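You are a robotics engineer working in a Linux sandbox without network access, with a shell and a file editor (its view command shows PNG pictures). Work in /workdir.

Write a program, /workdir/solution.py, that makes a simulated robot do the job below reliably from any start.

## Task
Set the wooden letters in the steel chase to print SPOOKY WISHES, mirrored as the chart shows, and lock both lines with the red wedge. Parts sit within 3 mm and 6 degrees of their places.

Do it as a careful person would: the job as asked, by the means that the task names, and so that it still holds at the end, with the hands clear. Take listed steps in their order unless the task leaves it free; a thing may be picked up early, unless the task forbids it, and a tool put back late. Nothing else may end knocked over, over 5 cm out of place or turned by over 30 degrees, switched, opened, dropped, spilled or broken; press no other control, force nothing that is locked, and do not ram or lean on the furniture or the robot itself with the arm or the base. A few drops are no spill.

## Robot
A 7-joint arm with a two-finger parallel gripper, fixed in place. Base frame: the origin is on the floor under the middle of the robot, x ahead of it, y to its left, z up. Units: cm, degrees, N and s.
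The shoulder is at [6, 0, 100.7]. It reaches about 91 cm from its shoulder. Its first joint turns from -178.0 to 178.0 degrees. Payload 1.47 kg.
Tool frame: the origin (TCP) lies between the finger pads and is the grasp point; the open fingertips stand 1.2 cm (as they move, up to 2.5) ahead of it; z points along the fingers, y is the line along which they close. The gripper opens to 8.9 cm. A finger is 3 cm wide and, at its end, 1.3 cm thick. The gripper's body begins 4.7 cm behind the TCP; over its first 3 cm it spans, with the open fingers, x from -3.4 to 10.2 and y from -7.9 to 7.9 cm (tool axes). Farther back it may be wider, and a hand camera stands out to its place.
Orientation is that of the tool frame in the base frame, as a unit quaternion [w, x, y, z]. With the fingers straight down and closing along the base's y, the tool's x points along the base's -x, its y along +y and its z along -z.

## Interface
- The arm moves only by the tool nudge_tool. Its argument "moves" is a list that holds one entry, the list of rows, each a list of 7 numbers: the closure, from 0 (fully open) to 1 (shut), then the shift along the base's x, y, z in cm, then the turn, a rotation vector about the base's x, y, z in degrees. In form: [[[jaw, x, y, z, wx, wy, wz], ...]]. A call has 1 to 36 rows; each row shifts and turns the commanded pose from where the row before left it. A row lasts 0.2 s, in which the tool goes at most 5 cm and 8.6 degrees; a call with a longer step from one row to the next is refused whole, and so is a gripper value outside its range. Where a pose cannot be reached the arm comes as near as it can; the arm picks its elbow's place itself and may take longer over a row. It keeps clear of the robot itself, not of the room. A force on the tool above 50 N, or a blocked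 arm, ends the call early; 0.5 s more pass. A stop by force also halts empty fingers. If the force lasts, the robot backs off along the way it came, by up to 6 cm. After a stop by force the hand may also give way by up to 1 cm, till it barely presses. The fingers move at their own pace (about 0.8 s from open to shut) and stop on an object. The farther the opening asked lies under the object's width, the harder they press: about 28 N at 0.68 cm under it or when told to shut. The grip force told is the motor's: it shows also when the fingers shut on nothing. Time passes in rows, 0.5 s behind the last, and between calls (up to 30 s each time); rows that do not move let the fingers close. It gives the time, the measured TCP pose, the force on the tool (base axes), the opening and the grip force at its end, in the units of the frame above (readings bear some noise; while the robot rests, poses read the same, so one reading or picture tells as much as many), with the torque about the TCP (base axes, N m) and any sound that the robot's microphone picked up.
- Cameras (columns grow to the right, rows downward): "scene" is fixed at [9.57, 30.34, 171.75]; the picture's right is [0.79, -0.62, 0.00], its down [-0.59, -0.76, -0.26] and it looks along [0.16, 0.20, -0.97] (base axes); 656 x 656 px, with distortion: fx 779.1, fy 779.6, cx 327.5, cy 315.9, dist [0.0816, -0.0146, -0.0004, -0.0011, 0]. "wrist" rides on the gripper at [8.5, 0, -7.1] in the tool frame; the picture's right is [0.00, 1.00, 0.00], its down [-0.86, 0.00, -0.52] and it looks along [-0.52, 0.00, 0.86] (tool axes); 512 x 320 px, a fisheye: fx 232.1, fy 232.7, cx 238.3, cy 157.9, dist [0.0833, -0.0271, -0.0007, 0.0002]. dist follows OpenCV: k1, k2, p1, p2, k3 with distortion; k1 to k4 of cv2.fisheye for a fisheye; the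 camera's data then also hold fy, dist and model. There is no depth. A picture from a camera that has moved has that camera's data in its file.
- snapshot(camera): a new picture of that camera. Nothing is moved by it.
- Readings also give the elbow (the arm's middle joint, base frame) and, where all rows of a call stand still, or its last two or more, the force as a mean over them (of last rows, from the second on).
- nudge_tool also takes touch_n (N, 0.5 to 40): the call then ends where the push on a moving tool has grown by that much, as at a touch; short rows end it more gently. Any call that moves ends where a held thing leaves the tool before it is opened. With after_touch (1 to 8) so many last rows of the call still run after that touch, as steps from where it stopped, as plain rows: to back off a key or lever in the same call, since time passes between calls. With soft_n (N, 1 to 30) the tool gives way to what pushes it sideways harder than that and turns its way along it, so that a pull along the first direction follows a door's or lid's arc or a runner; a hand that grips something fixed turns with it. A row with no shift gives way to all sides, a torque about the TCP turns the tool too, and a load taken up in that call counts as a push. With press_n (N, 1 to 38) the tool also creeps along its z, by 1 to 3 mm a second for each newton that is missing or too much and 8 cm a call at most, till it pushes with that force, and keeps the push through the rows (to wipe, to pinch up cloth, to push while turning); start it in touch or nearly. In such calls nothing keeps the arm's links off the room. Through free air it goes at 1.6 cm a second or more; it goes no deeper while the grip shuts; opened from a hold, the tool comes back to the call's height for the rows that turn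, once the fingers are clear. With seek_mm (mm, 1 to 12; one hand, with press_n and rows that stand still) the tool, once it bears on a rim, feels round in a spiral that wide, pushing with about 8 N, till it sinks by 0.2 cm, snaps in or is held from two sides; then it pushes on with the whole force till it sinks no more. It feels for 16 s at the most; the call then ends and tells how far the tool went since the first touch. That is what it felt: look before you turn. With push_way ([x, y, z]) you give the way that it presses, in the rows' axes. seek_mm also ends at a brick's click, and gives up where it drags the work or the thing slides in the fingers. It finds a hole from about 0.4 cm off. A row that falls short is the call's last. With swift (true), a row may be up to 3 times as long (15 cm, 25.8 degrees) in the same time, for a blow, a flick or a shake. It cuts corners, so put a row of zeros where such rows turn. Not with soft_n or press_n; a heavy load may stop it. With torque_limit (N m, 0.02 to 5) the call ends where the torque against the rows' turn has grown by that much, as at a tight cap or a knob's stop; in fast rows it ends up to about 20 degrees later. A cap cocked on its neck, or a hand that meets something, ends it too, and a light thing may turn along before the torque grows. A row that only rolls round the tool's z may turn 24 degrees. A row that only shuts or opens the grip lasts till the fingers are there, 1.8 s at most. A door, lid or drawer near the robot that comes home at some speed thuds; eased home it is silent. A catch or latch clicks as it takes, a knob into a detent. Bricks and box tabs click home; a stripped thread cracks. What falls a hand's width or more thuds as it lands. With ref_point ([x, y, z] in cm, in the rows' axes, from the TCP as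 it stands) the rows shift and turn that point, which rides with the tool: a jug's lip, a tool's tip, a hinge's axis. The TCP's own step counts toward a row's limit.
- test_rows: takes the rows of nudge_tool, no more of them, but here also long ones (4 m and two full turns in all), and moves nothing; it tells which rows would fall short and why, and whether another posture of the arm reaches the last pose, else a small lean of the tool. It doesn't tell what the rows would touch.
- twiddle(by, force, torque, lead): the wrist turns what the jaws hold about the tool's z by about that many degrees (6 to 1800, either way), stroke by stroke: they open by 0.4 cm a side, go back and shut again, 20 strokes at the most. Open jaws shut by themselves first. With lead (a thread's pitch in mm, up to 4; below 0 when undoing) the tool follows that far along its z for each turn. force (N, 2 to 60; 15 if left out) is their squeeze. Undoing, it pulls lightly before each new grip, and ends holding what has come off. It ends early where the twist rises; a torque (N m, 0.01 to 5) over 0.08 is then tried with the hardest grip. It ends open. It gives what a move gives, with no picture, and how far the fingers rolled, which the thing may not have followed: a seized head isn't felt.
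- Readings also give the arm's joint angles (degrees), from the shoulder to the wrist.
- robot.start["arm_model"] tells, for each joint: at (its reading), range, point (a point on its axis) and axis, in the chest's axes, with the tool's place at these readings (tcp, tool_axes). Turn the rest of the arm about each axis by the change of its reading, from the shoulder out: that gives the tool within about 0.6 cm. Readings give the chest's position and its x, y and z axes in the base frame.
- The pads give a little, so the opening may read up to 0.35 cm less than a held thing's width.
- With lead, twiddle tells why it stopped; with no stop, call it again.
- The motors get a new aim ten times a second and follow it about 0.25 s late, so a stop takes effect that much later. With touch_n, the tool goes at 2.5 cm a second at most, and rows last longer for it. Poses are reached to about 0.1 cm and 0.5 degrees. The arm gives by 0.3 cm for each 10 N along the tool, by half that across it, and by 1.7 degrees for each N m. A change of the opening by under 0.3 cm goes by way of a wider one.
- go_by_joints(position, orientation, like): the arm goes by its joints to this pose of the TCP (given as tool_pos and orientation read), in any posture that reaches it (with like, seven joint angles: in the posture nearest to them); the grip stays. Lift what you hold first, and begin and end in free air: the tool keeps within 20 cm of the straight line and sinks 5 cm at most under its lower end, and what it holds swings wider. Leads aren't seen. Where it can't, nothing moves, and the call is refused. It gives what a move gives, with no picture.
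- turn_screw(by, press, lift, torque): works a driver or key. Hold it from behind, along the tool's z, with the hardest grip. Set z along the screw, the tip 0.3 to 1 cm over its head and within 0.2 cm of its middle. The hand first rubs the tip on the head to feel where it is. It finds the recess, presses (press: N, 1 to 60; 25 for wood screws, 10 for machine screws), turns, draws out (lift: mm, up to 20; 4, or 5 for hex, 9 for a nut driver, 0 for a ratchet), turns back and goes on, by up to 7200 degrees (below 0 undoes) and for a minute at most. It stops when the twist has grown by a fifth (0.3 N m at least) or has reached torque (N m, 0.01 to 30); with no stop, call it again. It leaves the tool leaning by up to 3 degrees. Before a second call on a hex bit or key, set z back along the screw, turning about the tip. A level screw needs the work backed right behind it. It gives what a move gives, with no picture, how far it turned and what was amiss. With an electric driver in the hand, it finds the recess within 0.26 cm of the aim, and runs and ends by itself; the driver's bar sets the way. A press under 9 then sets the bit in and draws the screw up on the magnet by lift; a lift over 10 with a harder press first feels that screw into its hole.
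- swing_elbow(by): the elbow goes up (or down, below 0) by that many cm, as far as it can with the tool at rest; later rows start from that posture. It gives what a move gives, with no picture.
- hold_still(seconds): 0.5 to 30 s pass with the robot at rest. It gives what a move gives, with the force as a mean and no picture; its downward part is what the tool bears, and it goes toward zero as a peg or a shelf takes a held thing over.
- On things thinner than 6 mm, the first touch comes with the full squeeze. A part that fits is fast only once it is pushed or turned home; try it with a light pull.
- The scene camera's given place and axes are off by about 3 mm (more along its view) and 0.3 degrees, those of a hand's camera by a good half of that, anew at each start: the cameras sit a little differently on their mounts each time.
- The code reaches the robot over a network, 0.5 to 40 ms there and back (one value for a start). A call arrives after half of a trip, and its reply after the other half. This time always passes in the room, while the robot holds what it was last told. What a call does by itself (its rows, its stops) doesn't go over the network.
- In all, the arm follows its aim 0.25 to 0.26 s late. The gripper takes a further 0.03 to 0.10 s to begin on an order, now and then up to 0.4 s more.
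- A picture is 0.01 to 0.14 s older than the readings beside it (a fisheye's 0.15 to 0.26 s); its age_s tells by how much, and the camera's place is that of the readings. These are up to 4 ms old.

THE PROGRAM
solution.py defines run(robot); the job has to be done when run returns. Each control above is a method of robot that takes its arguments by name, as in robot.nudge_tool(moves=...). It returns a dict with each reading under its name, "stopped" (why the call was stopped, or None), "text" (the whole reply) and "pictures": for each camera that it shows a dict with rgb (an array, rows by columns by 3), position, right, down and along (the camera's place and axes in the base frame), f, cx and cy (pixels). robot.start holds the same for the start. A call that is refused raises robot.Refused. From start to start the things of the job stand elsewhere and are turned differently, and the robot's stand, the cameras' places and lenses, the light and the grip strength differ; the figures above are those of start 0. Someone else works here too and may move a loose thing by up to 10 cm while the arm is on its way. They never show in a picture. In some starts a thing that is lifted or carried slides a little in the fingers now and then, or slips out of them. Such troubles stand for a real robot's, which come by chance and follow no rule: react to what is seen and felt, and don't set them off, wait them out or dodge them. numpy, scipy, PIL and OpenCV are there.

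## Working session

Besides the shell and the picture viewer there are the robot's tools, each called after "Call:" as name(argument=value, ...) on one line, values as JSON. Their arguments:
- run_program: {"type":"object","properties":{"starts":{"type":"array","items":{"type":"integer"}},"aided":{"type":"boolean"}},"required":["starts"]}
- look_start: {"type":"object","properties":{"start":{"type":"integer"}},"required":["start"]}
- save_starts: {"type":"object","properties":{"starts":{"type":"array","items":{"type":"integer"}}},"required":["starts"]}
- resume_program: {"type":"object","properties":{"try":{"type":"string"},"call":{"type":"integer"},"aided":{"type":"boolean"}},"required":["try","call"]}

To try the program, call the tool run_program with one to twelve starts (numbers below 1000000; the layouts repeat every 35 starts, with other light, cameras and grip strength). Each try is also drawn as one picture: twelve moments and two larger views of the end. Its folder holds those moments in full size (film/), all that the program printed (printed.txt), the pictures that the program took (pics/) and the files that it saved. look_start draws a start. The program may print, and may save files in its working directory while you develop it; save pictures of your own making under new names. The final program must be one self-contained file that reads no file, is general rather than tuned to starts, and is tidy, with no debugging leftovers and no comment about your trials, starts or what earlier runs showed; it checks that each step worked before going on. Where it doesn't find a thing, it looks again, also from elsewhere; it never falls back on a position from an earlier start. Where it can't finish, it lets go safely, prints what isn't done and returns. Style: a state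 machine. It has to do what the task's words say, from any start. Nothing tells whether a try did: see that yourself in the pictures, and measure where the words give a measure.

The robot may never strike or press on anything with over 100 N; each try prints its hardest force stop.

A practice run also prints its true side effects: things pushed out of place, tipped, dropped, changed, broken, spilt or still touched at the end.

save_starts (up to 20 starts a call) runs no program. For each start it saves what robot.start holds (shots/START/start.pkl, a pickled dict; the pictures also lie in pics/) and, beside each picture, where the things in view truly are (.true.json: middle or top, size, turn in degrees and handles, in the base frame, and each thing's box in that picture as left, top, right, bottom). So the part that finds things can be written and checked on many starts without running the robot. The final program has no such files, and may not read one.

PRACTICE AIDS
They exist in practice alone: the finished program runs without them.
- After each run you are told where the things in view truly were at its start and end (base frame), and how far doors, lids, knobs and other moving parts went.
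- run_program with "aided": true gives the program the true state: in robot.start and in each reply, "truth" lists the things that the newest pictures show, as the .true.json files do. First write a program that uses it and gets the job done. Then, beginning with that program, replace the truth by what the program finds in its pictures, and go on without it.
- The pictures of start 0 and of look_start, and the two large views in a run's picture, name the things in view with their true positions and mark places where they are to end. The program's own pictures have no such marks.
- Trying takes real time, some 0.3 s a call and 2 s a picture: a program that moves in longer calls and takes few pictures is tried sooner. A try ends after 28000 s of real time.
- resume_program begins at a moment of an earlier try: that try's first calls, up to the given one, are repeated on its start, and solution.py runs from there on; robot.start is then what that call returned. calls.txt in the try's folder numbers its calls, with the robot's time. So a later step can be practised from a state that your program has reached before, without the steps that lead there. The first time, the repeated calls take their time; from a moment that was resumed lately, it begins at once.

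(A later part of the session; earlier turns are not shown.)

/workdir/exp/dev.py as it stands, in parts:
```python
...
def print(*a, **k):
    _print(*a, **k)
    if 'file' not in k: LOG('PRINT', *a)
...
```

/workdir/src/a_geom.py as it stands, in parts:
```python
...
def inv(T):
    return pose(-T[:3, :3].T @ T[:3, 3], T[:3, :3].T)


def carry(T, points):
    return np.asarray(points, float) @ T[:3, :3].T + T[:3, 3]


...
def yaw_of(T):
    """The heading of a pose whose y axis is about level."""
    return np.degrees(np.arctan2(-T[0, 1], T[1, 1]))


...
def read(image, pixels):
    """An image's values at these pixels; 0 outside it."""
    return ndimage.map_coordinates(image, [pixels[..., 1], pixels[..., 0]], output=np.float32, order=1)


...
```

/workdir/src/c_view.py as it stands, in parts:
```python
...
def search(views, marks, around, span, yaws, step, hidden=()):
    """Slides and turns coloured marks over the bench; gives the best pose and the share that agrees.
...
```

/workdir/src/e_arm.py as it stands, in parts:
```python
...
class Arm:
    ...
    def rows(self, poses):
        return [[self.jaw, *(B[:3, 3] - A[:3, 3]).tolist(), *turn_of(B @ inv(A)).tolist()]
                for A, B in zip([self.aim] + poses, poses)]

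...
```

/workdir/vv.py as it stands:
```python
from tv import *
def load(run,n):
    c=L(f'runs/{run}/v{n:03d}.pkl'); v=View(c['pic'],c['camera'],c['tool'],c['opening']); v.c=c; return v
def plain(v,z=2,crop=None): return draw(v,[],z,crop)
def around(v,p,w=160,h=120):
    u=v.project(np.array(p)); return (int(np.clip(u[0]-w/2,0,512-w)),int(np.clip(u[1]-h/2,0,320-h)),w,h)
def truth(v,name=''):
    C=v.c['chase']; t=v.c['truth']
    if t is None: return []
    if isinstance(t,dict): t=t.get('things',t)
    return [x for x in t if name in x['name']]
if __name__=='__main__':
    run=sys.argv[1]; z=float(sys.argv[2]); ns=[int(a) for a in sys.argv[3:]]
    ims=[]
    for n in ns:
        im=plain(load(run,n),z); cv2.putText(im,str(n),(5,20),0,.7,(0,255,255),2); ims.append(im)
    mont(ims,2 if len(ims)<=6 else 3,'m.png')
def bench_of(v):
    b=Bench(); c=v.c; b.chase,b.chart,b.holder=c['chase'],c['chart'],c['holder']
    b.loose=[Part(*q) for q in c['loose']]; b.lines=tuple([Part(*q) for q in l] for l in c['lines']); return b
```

View /workdir/m.png

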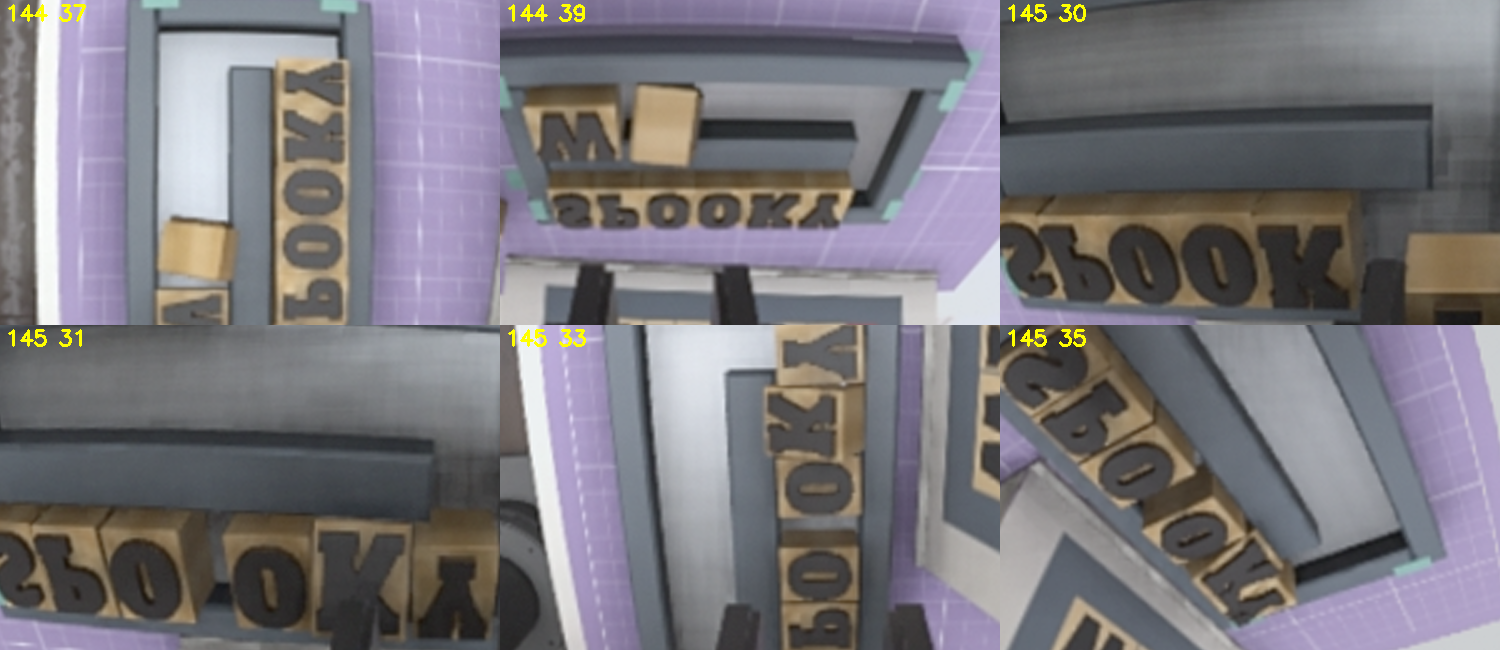

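```bash
cd /workdir && python - <<'E'
from vv import *
for run,n in (('026_start145',29),('026_start145',30),('026_start145',31),('026_start144',41)):
    v=load(run,n); C=v.c['chase']; print(run,n,'tool',carry(inv(C),v.tool[:3,3]),'yaw C %.2f'%yaw_of(C))
    for x in truth(v,'letter'):
        p=carry(inv(C),x['centre'])
        if abs(p[0])<8 and abs(p[1])<4: print('  ',x['name'][7],p,x['yaw'],x['tilt'],x['foot_top_z'])
    print('   model',[(q[0],carry(inv(C),q[1][:3,3])[0].round(2)) for l in v.c['lines'] for q in l])
E
grep -h -A9 "^INSERT" runs/02[456]*/log.txt | python -c "
import sys,re
t=sys.stdin.read().split('INSERT ')[1:]
import collections
n=0;rows=[]
for b in t:
    L=b.split('\n'); name=L[0]
    f=[l for l in L if re.search(r' n\d+ 3 ',l)]
    if not f: continue
    m=re.search(r'\[([^\]]*)\] yaw (\S+) tilt (\S+)',f[0]); cross=abs(abs(float(m.group(2)))-90)<30
    i=L.index(f[0]); seek=' n1  [' in L[i+1]
    rows.append((name,cross,seek))
c=collections.Counter((r[1],r[2]) for r in rows); print('cross,seek',c)
print(collections.Counter((r[0],r[2]) for r in rows if r[1]))
"
```

```text
026_start145 29 tool [14.29  4.97  6.66] yaw C -45.05
   p [4.2  2.42 1.7 ] -45.0 0 [75.5, 77.8]
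   o [2.15 2.49 1.7 ] 135.0 0 [75.5, 77.8]
   o [0.1  2.42 1.7 ] -45.0 0 [75.5, 77.8]
   k [-2.16  2.41  1.7 ] -45.0 0 [75.5, 77.8]
   s [6.04 2.42 1.7 ] -45.0 0 [75.5, 77.8]
   model [('S', np.float64(5.99)), ('P', np.float64(4.24)), ('O', np.float64(2.16)), ('O', np.float64(0.05)), ('K', np.float64(-2.16))]
026_start145 30 tool [-5.69  2.38  6.75] yaw C -45.05
   p [4.2  2.42 1.7 ] -45.0 0 [75.5, 77.8]
   o [2.15 2.49 1.7 ] 135.0 0 [75.5, 77.8]
   o [0.1  2.42 1.7 ] -45.0 0 [75.5, 77.8]
   k [-2.16  2.41  1.7 ] -45.0 0 [75.5, 77.8]
   y [-5.7   2.41  4.4 ] -45.0 0 [78.2, 80.5]
   s [6.04 2.42 1.7 ] -45.0 0 [75.5, 77.8]
   model [('S', np.float64(5.99)), ('P', np.float64(4.24)), ('O', np.float64(2.16)), ('O', np.float64(0.05)), ('K', np.float64(-2.16))]
026_start145 31 tool [-5.46  2.1   7.31] yaw C -45.00
   p [4.03 2.37 1.7 ] -44.0 0 [75.5, 77.8]
   o [1.91 2.37 1.7 ] 136.0 0 [75.5, 77.8]
   o [-1.34  2.37  1.7 ] -43.0 0 [75.5, 77.8]
   k [-3.61  2.23  2.1 ] -45.0 25 [75.5, 78.8]
   y [-5.87  2.37  1.7 ] -43.0 0 [75.5, 77.8]
   s [6.01 2.37 1.7 ] -45.0 0 [75.5, 77.8]
   model [('S', np.float64(5.99)), ('P', np.float64(4.24)), ('O', np.float64(2.16)), ('O', np.float64(0.05)), ('K', np.float64(-2.16)), ('Y', np.float64(-5.62))]
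026_start144 41 tool [ 6.75 -2.28 12.93] yaw C -45.18
   p [4.1  2.34 1.7 ] -45.0 0 [75.5, 77.8]
   o [2.05 2.26 1.7 ] 135.0 0 [75.5, 77.8]
   o [0.   2.33 1.7 ] 135.0 0 [75.5, 77.8]
   k [-2.19  2.25  1.7 ] -45.0 0 [75.5, 77.8]
   y [-4.31  2.24  1.7 ] -45.0 0 [75.5, 77.8]
   w [ 5.32 -2.39  1.7 ] -45.0 0 [75.5, 77.8]
   i [ 2.14 -2.19  1.7 ] -143.0 90 [75.5, 78.0]
   s [6.01 2.28 1.7 ] -45.0 0 [75.5, 77.8]
   model [('S', np.float64(6.01)), ('P', np.float64(4.14)), ('O', np.float64(2.12)), ('O', np.float64(0.01)), ('K', np.float64(-2.08)), ('Y', np.float64(-4.23)), ('W', np.float64(5.46))]
cross,seek Counter({(False, False): 294, (False, True): 109, (True, False): 22, (True, True): 15})
Counter({('O', False): 8, ('S', False): 5, ('K', False): 5, ('O', True): 4, ('S', True): 4, ('wedge', False): 2, ('wedge', True): 2, ('K', True): 2, ('I', False): 1, ('I', True): 1, ('E', True): 1, ('E', False): 1, ('Y', True): 1})
```

```bash
cd /workdir && python - <<'E'
import glob,re,numpy as np
rows=[]
P=r'#(\d+) (\d+)s n\d+ \d* *\[([^\]]*)\] yaw (\S+) tilt (\S+) F \[([^\]]*)\]'
for f in sorted(glob.glob('runs/02[456]*/log.txt')):
    for b in open(f).read().split('\nINSERT ')[1:]:
        L=b.split('\n'); k=[i for i,l in enumerate(L[:5]) if re.search(r' n\d+ 3 ',l)]
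        if not k or ' n1  [' not in L[k[0]+1]: continue
        a,c=[re.search(P,L[k[0]+j]) for j in (0,1)]
        pa,pc=[np.array(m.group(3).split(),float) for m in (a,c)]
        rows.append((int(c.group(2))-int(a.group(2)),f.split('/')[1][9:],c.group(1),L[0],(pc-pa).round(2).tolist(),round((float(c.group(4))-float(a.group(4))+180)%360-180,1),[int(float(x)) for x in c.group(6).split()],round(float(a.group(4))),a.group(5)))
print(np.bincount([r[0] for r in rows]))
ok=[r for r in rows if r[0]<9]; D=np.array([r[4] for r in ok]); print('short: shift mean',D.mean(0).round(2),'std',D.std(0).round(2),'F',np.abs([r[6] for r in ok]).mean(0).round(1))
for r in sorted(rows)[len(ok):]: print(r)
E
grep -n "seek" runs/026_start145/calls.txt | head -2; sed -n 189p runs/026_start145/calls.txt
```

```text
[ 0  0 10 29  1  0  3  5  7  0  1  0  0  0  0  0  0 19 48  1]
short: shift mean [ 0.08 -0.12 -0.99] std [0.16 0.12 0.14] F [0.5 0.5 0.5]
(10, '140', '193', 'Y', [-0.4, 0.47, -1.23], 1.4, [0, 0, -1], 180, '170')
(17, '107', '321', 'E', [-0.6, -0.22, -1.04], 0.6, [-2, 0, 5], 0, '180')
(17, '113', '64', 'S', [0.22, 0.02, -1.0], 1.5, [5, -3, 9], 180, '180')
(17, '118', '244', 'Y', [-0.06, -0.14, -0.92], 1.0, [0, 3, 6], 0, '180')
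(17, '119', '63', 'S', [-0.73, -0.06, -0.92], 1.8, [3, -5, 11], 0, '180')
(17, '140', '214', 'W', [-0.24, -0.01, -1.07], -0.2, [5, -3, 11], 0, '160')
(17, '140', '82', 'P', [-0.23, 0.02, -0.93], 1.0, [3, 0, 6], 180, '180')
(17, '141', '166', 'K', [-0.34, -0.16, -0.86], 0.8, [-1, 4, 3], 0, '180')
(17, '145', '189', 'Y', [0.34, -0.05, -0.89], 4.1, [-3, 6, 1], 90, '180')
(17, '146', '390', 'W', [-0.46, 0.07, -0.87], 0.6, [5, 1, 9], 180, '180')
(17, '147', '259', 'S', [0.46, -0.21, -1.02], -0.5, [0, 7, 7], 0, '160')
(17, '147', '326', 'S', [0.08, -0.09, -1.03], -0.1, [-3, 5, 6], 0, '180')
(17, '158', '154', 'K', [-0.06, -0.22, -0.73], 0.0, [-4, 11, 7], 0, '180')
(17, '158', '59', 'S', [-0.22, -0.13, -1.01], 0.0, [6, 5, 8], -90, '170')
(17, '164', '287', 'H', [-0.36, 0.07, -0.6], 0.9, [-1, 1, 3], 0, '180')
(17, '164', '318', 'E', [0.17, -0.15, -0.66], 3.8, [2, 8, 9], -90, '180')
(17, '169', '213', 'W', [0.03, -0.02, -1.1], -0.2, [-1, 4, 7], 0, '180')
(17, '171', '115', 'O', [-0.27, -0.05, -0.68], 0.2, [-1, 2, 5], 0, '180')
(17, '171', '59', 'S', [-0.53, 0.11, -0.7], 0.7, [2, -13, 9], -180, '180')
(17, '174', '249', 'S', [-0.78, 0.06, -0.71], 1.3, [3, -12, 11], 180, '180')
(18, '107', '106', 'P', [0.14, -0.15, -0.51], 2.7, [1, 2, 8], 0, '180')
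(18, '107', '211', 'W', [-0.15, -0.03, -0.88], 1.8, [1, -2, 9], 0, '180')
(18, '111', '167', 'O', [0.57, 0.26, -0.83], -0.6, [-6, -10, 9], -90, '160')
(18, '111', '317', 'W', [-0.49, -0.29, -1.06], 0.3, [-3, 3, 3], -180, '170')
(18, '113', '382', 'E', [-0.22, -0.11, -0.75], 1.5, [4, 1, 8], -180, '180')
(18, '117', '79', 'S', [-0.82, -0.14, -1.09], -0.2, [3, -6, 11], -180, '180')
(18, '118', '151', 'O', [0.03, -0.04, -0.66], 2.0, [7, -13, 13], 0, '180')
(18, '118', '383', 'S', [0.11, 0.22, -0.81], -0.6, [-6, -9, 7], 0, '180')
(18, '118', '80', 'S', [-0.19, -0.16, -0.81], -3.4, [3, 11, 5], -90, '180')
(18, '119', '220', 'I', [-0.62, -0.04, -1.02], 3.4, [6, -7, 11], 0, '180')
(18, '121', '140', 'O', [-0.43, -0.07, -0.79], -0.6, [-2, 1, 5], 0, '180')
(18, '121', '219', 'Y', [-0.27, -0.24, -0.93], 0.1, [0, 0, 8], 180, '180')
(18, '121', '61', 'S', [-0.58, 0.14, -0.8], 0.2, [-3, -2, 5], 0, '180')
(18, '121', '93', 'P', [-0.03, -0.03, -0.77], 1.4, [-1, 0, 9], -180, '170')
(18, '126', '322', 'E', [0.07, 0.13, -0.77], 0.2, [0, -5, 8], 0, '180')
(18, '126', '382', 'wedge', [0.06, -0.43, -1.11], 0.5, [1, 0, 6], -90, '170')
(18, '140', '271', 'I', [-0.69, -0.17, -0.73], 2.9, [-1, 0, 3], 0, '180')
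(18, '141', '110', 'O', [0.05, -0.02, -1.0], 1.3, [8, -6, 11], 0, '180')
(18, '141', '271', 'I', [0.1, -0.22, -0.97], 3.0, [0, 1, 7], 0, '180')
(18, '141', '317', 'H', [0.12, -0.08, -0.67], -0.7, [3, -3, 10], 0, '180')
(18, '142', '107', 'P', [-0.68, -0.24, -0.75], 2.2, [6, -10, 9], 0, '180')
(18, '142', '305', 'E', [-1.05, 0.1, -0.8], 0.3, [1, -10, 11], 0, '180')
(18, '143', '365', 'wedge', [-0.41, -0.09, -1.45], 1.1, [-1, 2, 5], 0, '170')
(18, '143', '81', 'P', [0.21, -0.16, -0.78], 0.9, [0, -1, 8], 180, '170')
(18, '144', '190', 'Y', [-0.39, 0.08, -1.01], 0.5, [-3, -9, 8], 180, '170')
(18, '144', '59', 'S', [-0.91, -0.12, -0.76], 1.4, [1, -9, 10], -180, '180')
(18, '146', '494', 'H', [-0.48, 0.05, -1.01], 2.0, [10, -10, 11], 0, '180')
(18, '147', '203', 'W', [-0.08, -0.33, -1.11], 1.3, [8, -9, 9], 180, '150')
(18, '147', '84', 'P', [-0.3, -0.1, -0.65], 1.6, [1, -5, 7], 180, '180')
(18, '148', '337', 'E', [0.17, -0.11, -0.94], 2.5, [0, 2, 7], -180, '180')
(18, '149', '63', 'S', [-0.42, -0.23, -0.79], 0.6, [1, 0, 10], 180, '160')
(18, '158', '206', 'W', [0.15, 0.16, -1.02], 0.4, [-7, -11, 9], 0, '180')
(18, '159', '309', 'I', [-0.17, 0.09, -0.86], -1.9, [-3, -4, 8], 0, '180')
(18, '163', '111', 'P', [-0.39, -0.18, -0.98], 0.1, [-3, -9, 8], 0, '180')
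(18, '164', '125', 'O', [-0.15, -0.13, -0.9], -1.4, [0, 1, 8], 0, '180')
(18, '164', '256', 'S', [-0.24, 0.11, -0.64], 0.6, [5, -6, 8], 0, '180')
(18, '166', '268', 'E', [-0.35, -0.12, -1.02], 1.1, [0, 0, 7], 0, '160')
(18, '167', '245', 'H', [-0.05, 0.14, -0.6], -1.1, [2, -9, 11], 0, '180')
(18, '168', '364', 'S', [-0.03, -0.12, -0.85], 1.5, [0, 1, 8], 0, '180')
(18, '169', '99', 'O', [-0.65, -0.09, -0.89], 1.7, [-1, -9, 9], 0, '160')
(18, '170', '180', 'Y', [-0.09, -0.28, -1.06], -1.1, [-3, 4, 4], -180, '160')
(18, '170', '246', 'S', [0.0, 0.17, -1.15], 0.5, [0, 1, 6], 0, '160')
(18, '170', '287', 'E', [-0.57, -0.19, -0.88], -0.4, [0, 7, 2], -180, '180')
(18, '173', '125', 'O', [0.52, -0.22, -0.84], -3.6, [-5, 5, 6], 0, '170')
(18, '173', '146', 'K', [-0.51, -0.21, -1.23], 0.4, [5, -7, 8], -180, '180')
(18, '173', '264', 'H', [-0.37, -0.34, -0.96], 1.1, [-2, 4, 5], 0, '180')
(18, '173', '311', 'S', [-0.15, 0.02, -0.8], 2.4, [2, 3, 4], -180, '170')
(18, '174', '280', 'H', [-0.33, 0.06, -0.69], -0.2, [0, -1, 10], 0, '160')
(19, '159', '59', 'S', [0.02, 0.37, -1.03], 0.3, [-7, -8, 8], 0, '180')
189 320.5 s nudge_tool
```

```bash
cd /workdir && wc -l src/*.py && cat build.sh && cat src/e_arm.py && ls runs
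```

```text
  201 src/a_geom.py
  171 src/b_things.py
  212 src/c_view.py
   66 src/d_find.py
   96 src/d_letters.py
  147 src/d_loose.py
  150 src/e_arm.py
  165 src/f_bench.py
  313 src/f_plan.py
  445 src/g_job.py
 1966 total
#!/bin/bash
cd /workdir
cat src/a_geom.py src/b_things.py src/c_view.py src/d_find.py src/d_letters.py src/d_loose.py src/e_arm.py src/f_bench.py src/f_plan.py src/g_job.py > final.py
if [ "$1" = final ]; then cp final.py solution.py; else cat final.py exp/dev.py "$@" > solution.py; fi
python -m py_compile solution.py && wc -l final.py
# ---------------------------------------------------------------- the arm

ARM_ROOT = np.array([6.0, 0.0, 100.7])
WRIST_BACK, WRIST_REACH, KNUCKLE, ROLL_LIMIT = 24.7, 71.4, 12.5, 157.0


class Trouble(Exception):
    """A step did not go as planned."""


def wrist_of(T):
    return carry(T, -Z * WRIST_BACK) - ARM_ROOT


def bearing_of(offset):
    return np.degrees(np.arctan2(offset[1], offset[0]))


def roll_of(T):
    """About where the last joint stands at a tool pose, with the elbow up."""
    forearm = (unit(wrist_of(T) * [1, 1, 0]) - 0.25 * Z) @ T[:3, :3]
    return -bearing_of(forearm)


def strain(T):
    """What a tool pose costs the arm: 0 with ease, infinite out of reach."""
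    stretch, roll = np.linalg.norm(wrist_of(T)), abs(roll_of(T))
    if stretch > WRIST_REACH or roll > ROLL_LIMIT:
        return np.inf
    return 0.8 * ramp(stretch, WRIST_REACH - 2, WRIST_REACH) + 0.6 * ramp(roll, 125, ROLL_LIMIT)


def outlook(bearing, pitch):
    """A tool pose high over the bench, with the camera outwards."""
    return level(ARM_ROOT, bearing) @ down([40, 0, 6], 180, pitch)


def swing_between(A, B):
    """The turn about the vertical from one tool pose to another, the way round that the last joint allows."""
    way = roll_of(A) - roll_of(B) + wrap(bearing_of(wrist_of(B)) - bearing_of(wrist_of(A)))
    return way + wrap(yaw_of(B) - yaw_of(A) - way)


def leg(A, B, step, turn_step=8.0):
    """Poses from A (left out) to B in a straight line."""
    swing = swing_between(A, B)
    lean, shift = turn_of(inv(A) @ spin(-Z * swing) @ B), B[:3, 3] - A[:3, 3]
    count = int(max(np.linalg.norm(shift) / step, (abs(swing) + np.linalg.norm(lean)) / turn_step)) + 1
    return [level(A[:3, 3] + share * shift, share * swing) @ pose(rotation=A[:3, :3]) @ spin(share * lean)
            for share in np.arange(1, count + 1) / count]


class Arm:
    """The robot, with the pose that it is told (aim) and the one that it reports (tool)."""

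    def __init__(self, robot):
        self.robot = robot
        self.note(robot.start)
        self.take_over()
        self.jaw = max(0.0, 1 - self.opening / WIDEST)
        self.mount_errors = []

    def note(self, reply):
        w, *vector = reply["orientation"]
        self.tool = pose(reply["tool_pos"], Rotation.from_quat([*vector, w]).as_matrix())
        self.opening, self.joints = reply["opening"], reply["joint angles"]

    def take_over(self):
        """Aims from where the tool is; doubt is how much of the next miss at rest goes into the aim."""
        self.aim, self.doubt = self.tool, 0.8

    def rows(self, poses):
        return [[self.jaw, *(B[:3, 3] - A[:3, 3]).tolist(), *turn_of(B @ inv(A)).tolist()]
                for A, B in zip([self.aim] + poses, poses)]

    def can_reach(self, stops):
        poses = [T for A, B in zip([self.aim] + stops, stops) for T in leg(A, B, 40, 60)]
        return "would fall short" not in self.robot.test_rows(moves=[self.rows(poses[:36])])

    def follow(self, poses, **guard):
        """Runs through the poses; tells whether the tool got to the last one."""
        for first in range(0, len(poses), 36):
            batch = poses[first:first + 36]
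            reply = self.robot.nudge_tool(moves=[self.rows(batch)], **guard)
            self.note(reply)
            if reply["stopped"] or "out of reach" in reply["text"]:
                self.take_over()
                return False
            self.aim = batch[-1]
        return True

    def move(self, *stops, step=4.0, rest=2):
        """Goes through free air, halting briefly at each stop."""
        poses = [T for A, B in zip((self.aim, *stops), stops) if max(apart(A, B)) > 0.01
                 for T in leg(A, B, step) + [B]]
        if not self.follow(poses + [stops[-1]] * rest):
            raise Trouble("the arm was stopped on its way")
        if rest:
            miss = inv(self.aim) @ self.tool
            self.aim = self.aim @ pose(self.doubt * miss[:3, 3]) @ spin(self.doubt * turn_of(miss))
            self.doubt = max(0.15, self.doubt / 2)

    def feel(self, goal, touch, step=0.2):
        """Goes slowly to the goal or till it touches; gives how far short it ends."""
        way = unit(goal[:3, 3] - self.aim[:3, 3])
        self.follow(leg(self.aim, goal, step), touch_n=touch)
        return (goal[:3, 3] - self.tool[:3, 3]) @ way

    def seek(self):
        """Feels round on a rim for the opening, and presses down into it."""
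        self.note(self.robot.nudge_tool(moves=[self.rows([self.aim])], press_n=8, seek_mm=4, push_way=[0, 0, -1]))
        self.take_over()

    def grip(self, opening):
        self.jaw = float(np.clip(1 - opening / WIDEST, 0, 1))
        self.follow([self.aim])

    def holds(self):
        """Whether something keeps the fingers from closing as far as they are told."""
        return self.opening > (1 - self.jaw) * WIDEST + 0.3

    @property
    def bent_back(self):
        """Whether the wrist is bent the other way than roll_of counts on."""
        return self.joints[5] < -20

    def elbow_up(self, T):
        """Goes by the joints to a pose high over the bench, in the posture that roll_of counts on."""
        x, y, z, w = Rotation.from_matrix(T[:3, :3]).as_quat().tolist()
        like = [float(bearing_of(wrist_of(T))), -15, 0, 115, 0, 60, float(roll_of(T))]
        self.note(self.robot.go_by_joints(position=T[:3, 3].tolist(), orientation=[w, x, y, z], like=like))
        self.take_over()

    def look(self, empty=True):
        """A view from the hand camera. The first ones with empty fingers tell how the camera really sits."""
        picture = self.robot.snapshot(camera="wrist")["pictures"]["wrist"]
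        tool = pose((self.tool + camera_of(picture) @ inv(MOUNT))[:3, 3] / 2, self.tool[:3, :3])
        view = View(picture, tool @ MOUNT, tool, self.opening)
        if empty and len(self.mount_errors) < 12:
            hand, view.hand = view.hand, [(T, solid) for T, solid in view.hand if solid.material != "finger"]
            seen, share = fit([view], tool, pad_shape(self.opening), (0.3, 0.3, 0.3, 0, 0, 0), axes=tool,
                              reaches=(7, 5, 3, 2))
            view.hand = hand
            if share > 0.55:
                self.mount_errors.append((inv(seen) @ tool)[:3, 3])
        if self.mount_errors:
            view.camera = tool @ pose(np.median(self.mount_errors, 0)) @ MOUNT
        return view


002_start1
004_start0
005_start0
006_start0
007_start0
008_start0
009_start0
010_start1
010_start15
010_start19
010_start20
010_start22
010_start25
010_start26
010_start29
010_start3
010_start32
010_start4
010_start5
011_start0
012_start0
013_start0
014_start0
015_start15
015_start20
015_start32
015_start5
016_start0
017_start0
018_start0
024_start107
024_start111
024_start113
024_start115
024_start117
024_start118
024_start119
024_start121
024_start125
024_start126
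025_start118
025_start140
025_start147
025_start158
025_start159
025_start163
025_start164
025_start166
025_start167
025_start168
025_start169
025_start170
026_start141
026_start142
026_start143
026_start144
026_start145
026_start146
026_start148
026_start149
026_start150
026_start171
026_start173
026_start174
```

```bash
cd /workdir && cat src/g_job.py
```

```text
# ---------------------------------------------------------------- the job

# Places in the chase's frame to look at: the usual ones, then those for a part that is still missing.
STATIONS = ((17, 10), (33, 12), (34, -1), (18, -1))
FAR_STATIONS = ((0, 0), (-15, 0), (10, 17), (26, 18), (41, 16), (42, 2), (26, 4), (-24, 8))
MOST_STEPS, MOST_TROUBLES = 700, 30


class Job:
    """The state machine: each state does one step, checks it and returns the next state."""

    def __init__(self, robot):
        self.robot, self.arm, self.bench = robot, Arm(robot), Bench()
        self.planner = Planner(self.arm, self.bench)
        self.views, self.leads, self.plan, self.line = [], [], None, 0
        self.holding, self.done = False, False
        self.tries = self.surveys = self.searches = self.pushes = self.unwinds = 0

    def run(self):
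        state, troubles = self.locate, 0
        for _ in range(MOST_STEPS):
            try:
                state = state()
            except Exception as trouble:  # a failed check, a refused call or a picture that can't be made out
                print(f"{state.__name__}: {trouble}")
                troubles += 1
                state = self.recover if troubles < MOST_TROUBLES else None
            if state is None:
                break
        self.retire()

    # ------------------------------------------------------------ shared steps

    def travel(self, goal):
        load = (self.plan.part, self.plan.grasp) if self.holding else ()
        self.arm.move(*self.planner.route(goal, *load))

    def look(self):
        view = self.arm.look()
        self.bench.absorb(view, keep=self.plan and self.plan.part)
        self.views = self.views[-11:] + [view]
        return view

    def look_at(self, point, distance, unlike=(), pitches=STEEP + SLANTING):
        """A new view of a point, or None if the hand can't get one."""
        viewpoint = self.planner.viewpoint(point, distance, unlike, pitches)
        if viewpoint is None:
            return None
        self.planner.failed.append(viewpoint)  # till the hand has got there
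        self.travel(viewpoint)
        self.planner.failed.pop()
        return self.look()

    def look_down_on(self, part, unlike=()):
        """A steep view of a part from as near as the hand can get one, or None."""
        views = (self.look_at(part.middle, distance, unlike, STEEP) for distance in (15.5, 18, 22))
        return next(filter(None, views), None)

    def rise(self):
        self.arm.move(raised(self.arm.aim, APPROACH), step=0.8)

    def forget(self, part, lead):
        """Gives up what is known of a loose part; the next search begins at the lead."""
        self.bench.loose = [other for other in self.bench.loose if other is not part]
        self.bench.disturbed, self.views, self.searches = True, [], 0
        self.leads.append(lead)

    def holds_square(self):
        """Whether the fingers stand as far apart as the planned grasp is wide."""
        return abs(self.arm.opening - self.plan.grasp.width) < 0.4

    def assert_held(self):
        if not self.arm.holds() or self.plan.final and not self.holds_square():
            raise Trouble(f"{self.plan.part.name} has slipped")

    def identify(self, colour, spot):
        """Looks at an unknown thing from several sides and notes it if it is one of the missing parts."""
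        views = []
        for _ in range(4):
            view = self.look_at(spot, 21, [spot + Z * 21] + [view.eye for view in views])
            views += [view] if view else []
            spots = [other for other in self.bench.strays(views, colour) if np.linalg.norm(other - spot) < 4]
            names = {name for name in self.bench.missing() if colour_of(name) == colour}
            if not spots or not names:
                return
            spot = np.mean(spots, 0)
        likeness, T, name = max(((*find_loose(views, name, spot, self.bench.scene()), name) for name in names),
                                key=lambda result: result[0])
        part = Part(name, T)
        if likeness > 0.35 and (self.bench.disturbed or part.on_mat or name == WEDGE):
            self.bench.loose.append(part)

    # ------------------------------------------------------------ finding things

    def locate(self):
        """Finds the chase and the chart from high above."""
        picture = self.robot.snapshot(camera="scene")["pictures"]["scene"]
        mat = find_mat([View(picture, camera_of(picture))])
        bearings = [bearing_of((self.arm.tool if mat is None else mat)[:3, 3] - ARM_ROOT), 75, 40, 5, -30, -65]
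        for count, bearing in enumerate(bearings):
            (self.arm.move if count else self.arm.elbow_up)(outlook(bearing, 28))
            views = [self.arm.look()]
            mat = find_mat(views)
            chase = None if mat is None else find_chase(views, mat)
            for x, y in () if chase is None else ((-1, -5), (-9, -8), (7, -8)):
                self.arm.move(chase @ down([x, y, 25], 270, 25))
                views.append(self.arm.look())
                chart = find_chart(views[-1:], chase)
                if chart is not None and (closer := find_chase(views[-1:], chase)) is not None:
                    self.bench.chase, self.bench.chart = closer, chart
                    return self.survey
        print("the chase and its chart were not found")
        return None

    def survey(self):
        """Reads the letters on the mat and finds the wedge's holder; a second time, from more places."""
        bench = self.bench
        self.surveys += 1
        for x, y in STATIONS if self.surveys == 1 else FAR_STATIONS + STATIONS:
            self.look_at(carry(bench.chase, [x, y, 1]), 27)
        bench.holder = find_holder(self.views, bench.chase, placed(bench.chart, CHART))
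        bench.loose = [part for part in bench.loose if not bench.sunk(part.name, part.pose)]
        return self.choose

    def search(self):
        """Looks for missing parts: where one was lost, at unknown things, then all over the bench."""
        for point in self.leads:
            self.look_at(point, 24)
        self.leads, examined = [], []
        for station in (None, *FAR_STATIONS, *STATIONS):
            if station and self.bench.missing():
                self.look_at(carry(self.bench.chase, [*station, 1]), 25)
            for colour in ("red", "wood"):
                for spot in self.bench.strays(self.views, colour):
                    sought = any(colour_of(name) == colour for name in self.bench.missing())
                    if sought and all(np.linalg.norm(spot - other) > 2.5 for other in examined):
                        examined.append(spot)
                        self.identify(colour, spot)
        self.searches = self.searches + 1 if self.bench.missing() else 0
        return self.choose

    # ------------------------------------------------------------ fetching a part

    def choose(self):
        """Picks the next part and the way to move it."""
        wanted = self.bench.wanted()
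        if not wanted:
            self.done = True
            return None
        if self.bench.holder is None and self.surveys < 2:
            return self.survey
        if self.arm.bent_back and self.unwinds < 2:
            return self.unwind
        if self.bench.missing() and self.searches < 2:
            return self.search
        on_chase = [part for part in self.bench.loose if np.all(abs(self.bench.local(part.middle)[:2]) < (8.3, 5.1))]
        if not on_chase and max(map(self.bench.slack, (0, 1))) > 0.22 and self.pushes < 3:
            return self.close_gap
        parts = on_chase or [part for part in self.bench.loose if part.name in wanted]
        parts.sort(key=lambda part: (part.name != WEDGE, wanted.get(part.name) or 0,
                                     np.linalg.norm(part.middle - self.arm.aim[:3, 3])))
        neighbours = [other for part in parts for other in self.bench.loose
                      if other is not part and np.linalg.norm(other.middle - part.middle) < 6]
        for part in parts + neighbours:
            self.plan = self.planner.plan_for(part)
            if self.plan:
                self.tries = 0
                return self.study if part.name == "S" and part.upright and not part.studied else self.approach
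        if self.bench.missing() and self.searches < 4:
            return self.search
        print(f"no way was found to fetch {' or '.join(wanted)}")
        return None

    def unwind(self):
        """Takes the wrist back to its usual posture, high over the bench."""
        self.unwinds += 1
        middle = carry(self.bench.chase, [22, 2, 1])
        high = outlook(bearing_of(middle - ARM_ROOT), 0)
        if self.arm.aim[2, 3] < high[2, 3] - 5:
            self.look_at(middle, 27)
            self.travel(down(high[:3, 3], yaw_of(self.arm.aim)))
        self.arm.elbow_up(high)
        self.planner.verdicts.clear()
        return self.choose

    def study(self):
        """Tells the head of an S from its foot, by their slight difference in steep, close views."""
        part, eyes, lead = self.plan.part, [], 0.0
        poses = [part.pose, part.pose @ spin(Z * 180)]
        while abs(lead) < 0.009 and len(eyes) < 3 and (view := self.look_down_on(part, eyes)):
            poses, scores = zip(*[match_letter(view, "S", T, -0.05) for T in poses])
            if max(scores) < 0.8:
                raise Trouble("S is not where it was seen")
            lead += scores[0] - scores[1]
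            eyes.append(view.eye)
        part.name, part.pose, part.studied = "S", poses[int(lead < 0)], True
        self.plan = part in self.bench.loose and self.planner.plan_for(part)
        return self.approach if self.plan else self.choose

    def confirm(self, view, part):
        """Whether a close view shows the part where it is thought to be; corrects its pose and name."""
        others = self.bench.scene(part)
        if part.name != WEDGE and part.upright:
            score, name, T = read_block(view, part.pose)
            legible = score > 0.8 and stands(view, name, T, others)
            if legible:
                part.revise(name, T)
            return legible
        part.pose = fit([view], part.pose, SHAPES[part.name], (0.3, 0.3, 0, 0, 0, 3), others, part.name)[0]
        return fills(view, part.name, part.pose, others) > 0.6

    def approach(self):
        """Goes over the part and makes sure, from close by, what it is and where; if it is hidden there, from above."""
        part, name = self.plan.part, self.plan.part.name
        self.arm.grip(self.plan.opening)
        self.travel(raised(self.plan.pick, APPROACH))
        hidden = not self.confirm(self.look(), part)
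        seen = not hidden or (view := self.look_down_on(part)) and self.confirm(view, part)
        if not seen or part not in self.bench.loose:
            raise Trouble(f"{name} is not where it was seen")
        known = part.name == name and (part.studied or name != "S" or not part.upright)
        self.plan = known and self.planner.plan_for(part)
        if not self.plan:
            return self.choose
        self.tries += 1
        return self.grasp if hidden or self.plan.starts_at(self.arm.aim) or self.tries > 3 else self.approach

    def grasp(self):
        plan = self.plan
        if abs(self.arm.opening - plan.opening) > 0.25:
            self.arm.grip(plan.opening)
        self.travel(raised(plan.pick, APPROACH))
        if self.arm.feel(plan.pick, 5, 0.35) > 0.3:
            raise Trouble(f"the fingers met something on the way down to {plan.part.name}")
        self.arm.grip(plan.grasp.width - 0.8)
        if not self.holds_square():
            self.arm.grip(plan.opening)
            raise Trouble(f"the fingers did not close on {plan.part.name}")
        self.holding, self.tries = True, 0
        self.arm.move(raised(self.arm.aim, APPROACH), step=1.0, rest=0)
        return self.bring

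    def bring(self):
        self.travel(raised(self.plan.place, HOVER))
        self.assert_held()
        return self.insert if self.plan.final else self.set_down

    def put_aside(self):
        """Takes a part that doesn't go in to the mat, for a new grasp."""
        plan = self.planner.onto_mat(self.plan.part, held=self.plan.grasp)
        if plan is None:
            raise Trouble(f"no place was found to put {self.plan.part.name} down")
        self.plan = plan
        return self.bring

    # ------------------------------------------------------------ setting it

    def refit_chase(self, view):
        """Moves the chase, with what is set in it, to where this view shows it."""
        bench = self.bench
        T, share = fit([view], bench.chase, CHASE, (0.25, 0.25, 0, 0, 0, 0.3),
                       [item for item in bench.scene() if item[1] not in CHASE])
        if share > 0.4:
            for part in bench.set_parts():
                part.pose = T @ inv(bench.chase) @ part.pose
            bench.chase = T

    def slid_down(self, view):
        """How much lower than planned this view shows the part hanging in the fingers."""
        part = self.plan.part
        sight = Sight([view], part.name, part.middle, self.bench.scene(part), margin=1.5)
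        return max(np.arange(0, 1.7, 0.1), key=lambda slid: sight.compare(raised(part.pose, -slid))[0])

    def insert(self):
        """Aims anew at the part's place and lowers it into the chase by feel."""
        plan, part, arm = self.plan, self.plan.part, self.arm
        view = arm.look(empty=False)
        part.pose = view.tool @ inv(plan.grasp.tool)
        self.refit_chase(view)
        plan.goal = self.planner.entry(part.name, plan.line, plan.grasp)[0]
        seat = plan.place
        arm.move(raised(seat, HOVER), step=0.6, rest=0)
        short = arm.feel(raised(seat, 0.1), 3)
        if (0.8 if part.name == WEDGE else 0.55) < short < RIM:
            arm.seek()
            short = arm.tool[2, 3] - seat[2, 3] - 0.1
        if short > 0.55 and (slid := self.slid_down(view)) > 0.6:
            seat, short = raised(seat, slid), short - slid
        if short < 0.8 and part.name == WEDGE:
            short = arm.feel(raised(arm.aim, seat[2, 3] - arm.aim[2, 3] - 0.9), 20, 0.1) - 0.7
        self.assert_held()
        if short < 0.55:
            return self.release if part.name == WEDGE else self.slide
        arm.move(raised(arm.aim, seat[2, 3] + HOVER - arm.aim[2, 3]), step=0.6)
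        self.tries += 1
        return self.insert if self.tries < 2 else self.put_aside

    def slide(self):
        """Slides a letter up to the one before it; with a finger between the two, away from it."""
        plan, arm, bench = self.plan, self.arm, self.bench
        front = bench.local((arm.tool @ inv(plan.grasp.tool))[:3, 3])[0] + WIDTHS[plan.part.name] / 2
        way = bench.line_end(plan.line) + bench.slack(plan.line) - front + 0.5
        if plan.grasp.crosswise and bench.lines[plan.line]:
            way = -0.4
        arm.feel(pose(bench.chase[:3, 0] * way) @ arm.aim, 4, 0.12)
        return self.release

    def let_go(self):
        """Opens the fingers a little and gives where the part was left."""
        arm = self.arm
        left = arm.tool @ inv(self.plan.grasp.tool)
        arm.grip(max(self.plan.grasp.width, arm.opening) + RELEASE)
        self.holding, self.unwinds, self.pushes, self.views = False, 0, 0, []
        self.plan.part.trust, self.plan.part.handled = 0.0, True
        return left

    def set_down(self):
        """Lowers a part onto the mat; unless it then stands upright as planned, it is looked at anew."""
        plan, part = self.plan, self.plan.part
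        self.planner.used.append(plan.goal)
        self.arm.move(raised(plan.place, HOVER), step=0.6, rest=0)
        as_planned = self.arm.feel(raised(plan.place, -0.1), 4) < 0.8 and self.holds_square()
        shift = (self.let_go() - plan.goal)[:3, 3] * [1, 1, 0]
        part.pose = laid_flat(part.name, pose(shift) @ plan.goal, Obstacles([]))
        if not (as_planned and part.upright):
            self.forget(part, part.middle)
        self.rise()
        return self.choose

    def release(self):
        plan, along = self.plan, self.bench.chase[:3, 0]
        shift = (self.let_go() - plan.goal)[:3, 3] @ along
        plan.part.pose = pose(along * shift) @ plan.goal
        self.bench.set(plan.part, plan.line)
        self.line = plan.line
        self.rise()
        return self.check

    def seated(self, view, part):
        """Whether this view shows a set part standing square in its place; notes where a letter is in its line."""
        bench = self.bench
        if part.name == WEDGE:
            T, share = fit([view], part.pose, SHAPES[WEDGE], (0.2, 0.2, 0.2, 0, 0, 2), bench.scene(part))
            distance, angle = apart(T, bench.chase @ WEDGE_PLACE)
            return share > 0.5 and distance < 0.4 and angle < 5
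        line = int(part in bench.lines[1])
        before = bench.lines[line][:bench.lines[line].index(part)]
        home = HALF_LENGTH - sum(WIDTHS[other.name] for other in before) - WIDTHS[part.name] / 2
        T, score = max((match_letter(view, part.name, T, -0.05) for T in (part.pose, bench.in_line(line, home))),
                       key=lambda found: found[1])
        along = bench.local(T[:3, 3])[0]
        place = bench.in_line(line, along)
        distance, angle = apart(T, place)
        seen = score > 0.82 and along < home + 0.35 and distance < 0.22 and angle < 8
        seen = seen and stands(view, part.name, place, bench.scene(part))
        if seen:
            part.pose = place
        return seen

    def check(self):
        """Makes sure that the part and its neighbour stand in their places; towards the end, that all do."""
        bench = self.bench
        complete = set(bench.wanted()) <= {WEDGE}
        unseen, eyes = bench.set_parts() if complete else bench.lines[self.line][-2:], []
        for count in range(complete, 5):
            if unseen:
                point = np.mean([part.middle for part in unseen], 0)
                view = self.look_at(point, 21, eyes, STEEP if count < 3 else SLANTING) if count else self.arm.look()
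                if view:
                    self.refit_chase(view)
                    unseen = [part for part in unseen if not self.seated(view, part)]
                    eyes += [view.eye] * (count > 0)
        for part in unseen:
            bench.unset(part)
            self.leads.append(part.middle)
        if unseen:
            raise Trouble(f"not seen in place: {' '.join(part.name for part in unseen)}")
        return self.choose

    def close_gap(self):
        """Pushes a line together with the shut fingers."""
        line = max((0, 1), key=self.bench.slack)
        part, slack, along = self.bench.lines[line][-1], self.bench.slack(line), self.bench.chase[:3, 0]
        self.pushes, self.line = self.pushes + 1, line
        self.arm.grip(0)
        behind = self.planner.push(part)
        if behind is None:
            return self.choose
        self.travel(raised(behind, HOVER))
        if self.arm.feel(behind, 4, 0.35) < 0.3:
            short = self.arm.feel(pose(along * (slack + 1.0)) @ behind, 5, 0.15)
            part.pose = pose(along * np.clip(slack + 0.6 - short, 0, slack)) @ part.pose
            self.arm.move(behind, step=0.5, rest=0)
        self.rise()
        self.arm.grip(5.0)
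        return self.check

    # ------------------------------------------------------------ trouble and the end

    def recover(self):
        """After trouble: goes on with a part that is still held, or lifts the hand and looks for the part anew."""
        bench, arm, plan = self.bench, self.arm, self.plan
        if bench.chase is None:
            return self.locate
        bench.disturbed = True
        self.planner.verdicts.clear()
        if self.holding and arm.holds():
            self.tries += 1
            arm.move(raised(arm.aim, 2), step=0.8)
            if self.tries > 3:
                return self.drop_off
            return self.bring if self.tries < 2 and plan.final and self.holds_square() else self.put_aside
        if plan and plan.part in bench.loose:
            self.forget(plan.part, np.r_[arm.tool[:2, 3], BENCH_HEIGHT + 1] if self.holding else plan.part.middle)
            self.planner.failed += [] if self.holding else [plan.pick]
        self.holding, self.plan, self.views, self.searches = False, None, [], 0
        if arm.aim[2, 3] < BENCH_HEIGHT + 10:
            self.rise()
        return self.choose

    def drop_off(self):
        """Lowers what is held straight down till it rests on something, and lets it go."""
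        self.arm.feel(raised(self.arm.aim, BENCH_HEIGHT - self.arm.aim[2, 3]), 4, 0.3)
        self.forget(self.plan.part, carry(self.let_go(), Z))
        self.rise()
        return self.choose

    def retire(self):
        """Puts down what is held, takes the hand clear and says what is left undone."""
        arm = self.arm
        try:
            if self.holding:
                self.drop_off()
            arm.move(raised(arm.aim, max(0.0, BENCH_HEIGHT + 18 - arm.aim[2, 3])), step=2.0)
        except (Trouble, self.robot.Refused) as trouble:
            print(f"retire: {trouble}")
        if self.done:
            print("SPOOKY WISHES is set and locked.")
        else:
            lines = " / ".join("".join(part.name for part in parts) or "-" for parts in self.bench.lines)
            print(f"Not finished. Set so far: {lines}; the wedge is {'in' if self.bench.wedge else 'not in'}.")


def run(robot):
    Job(robot).run()
```

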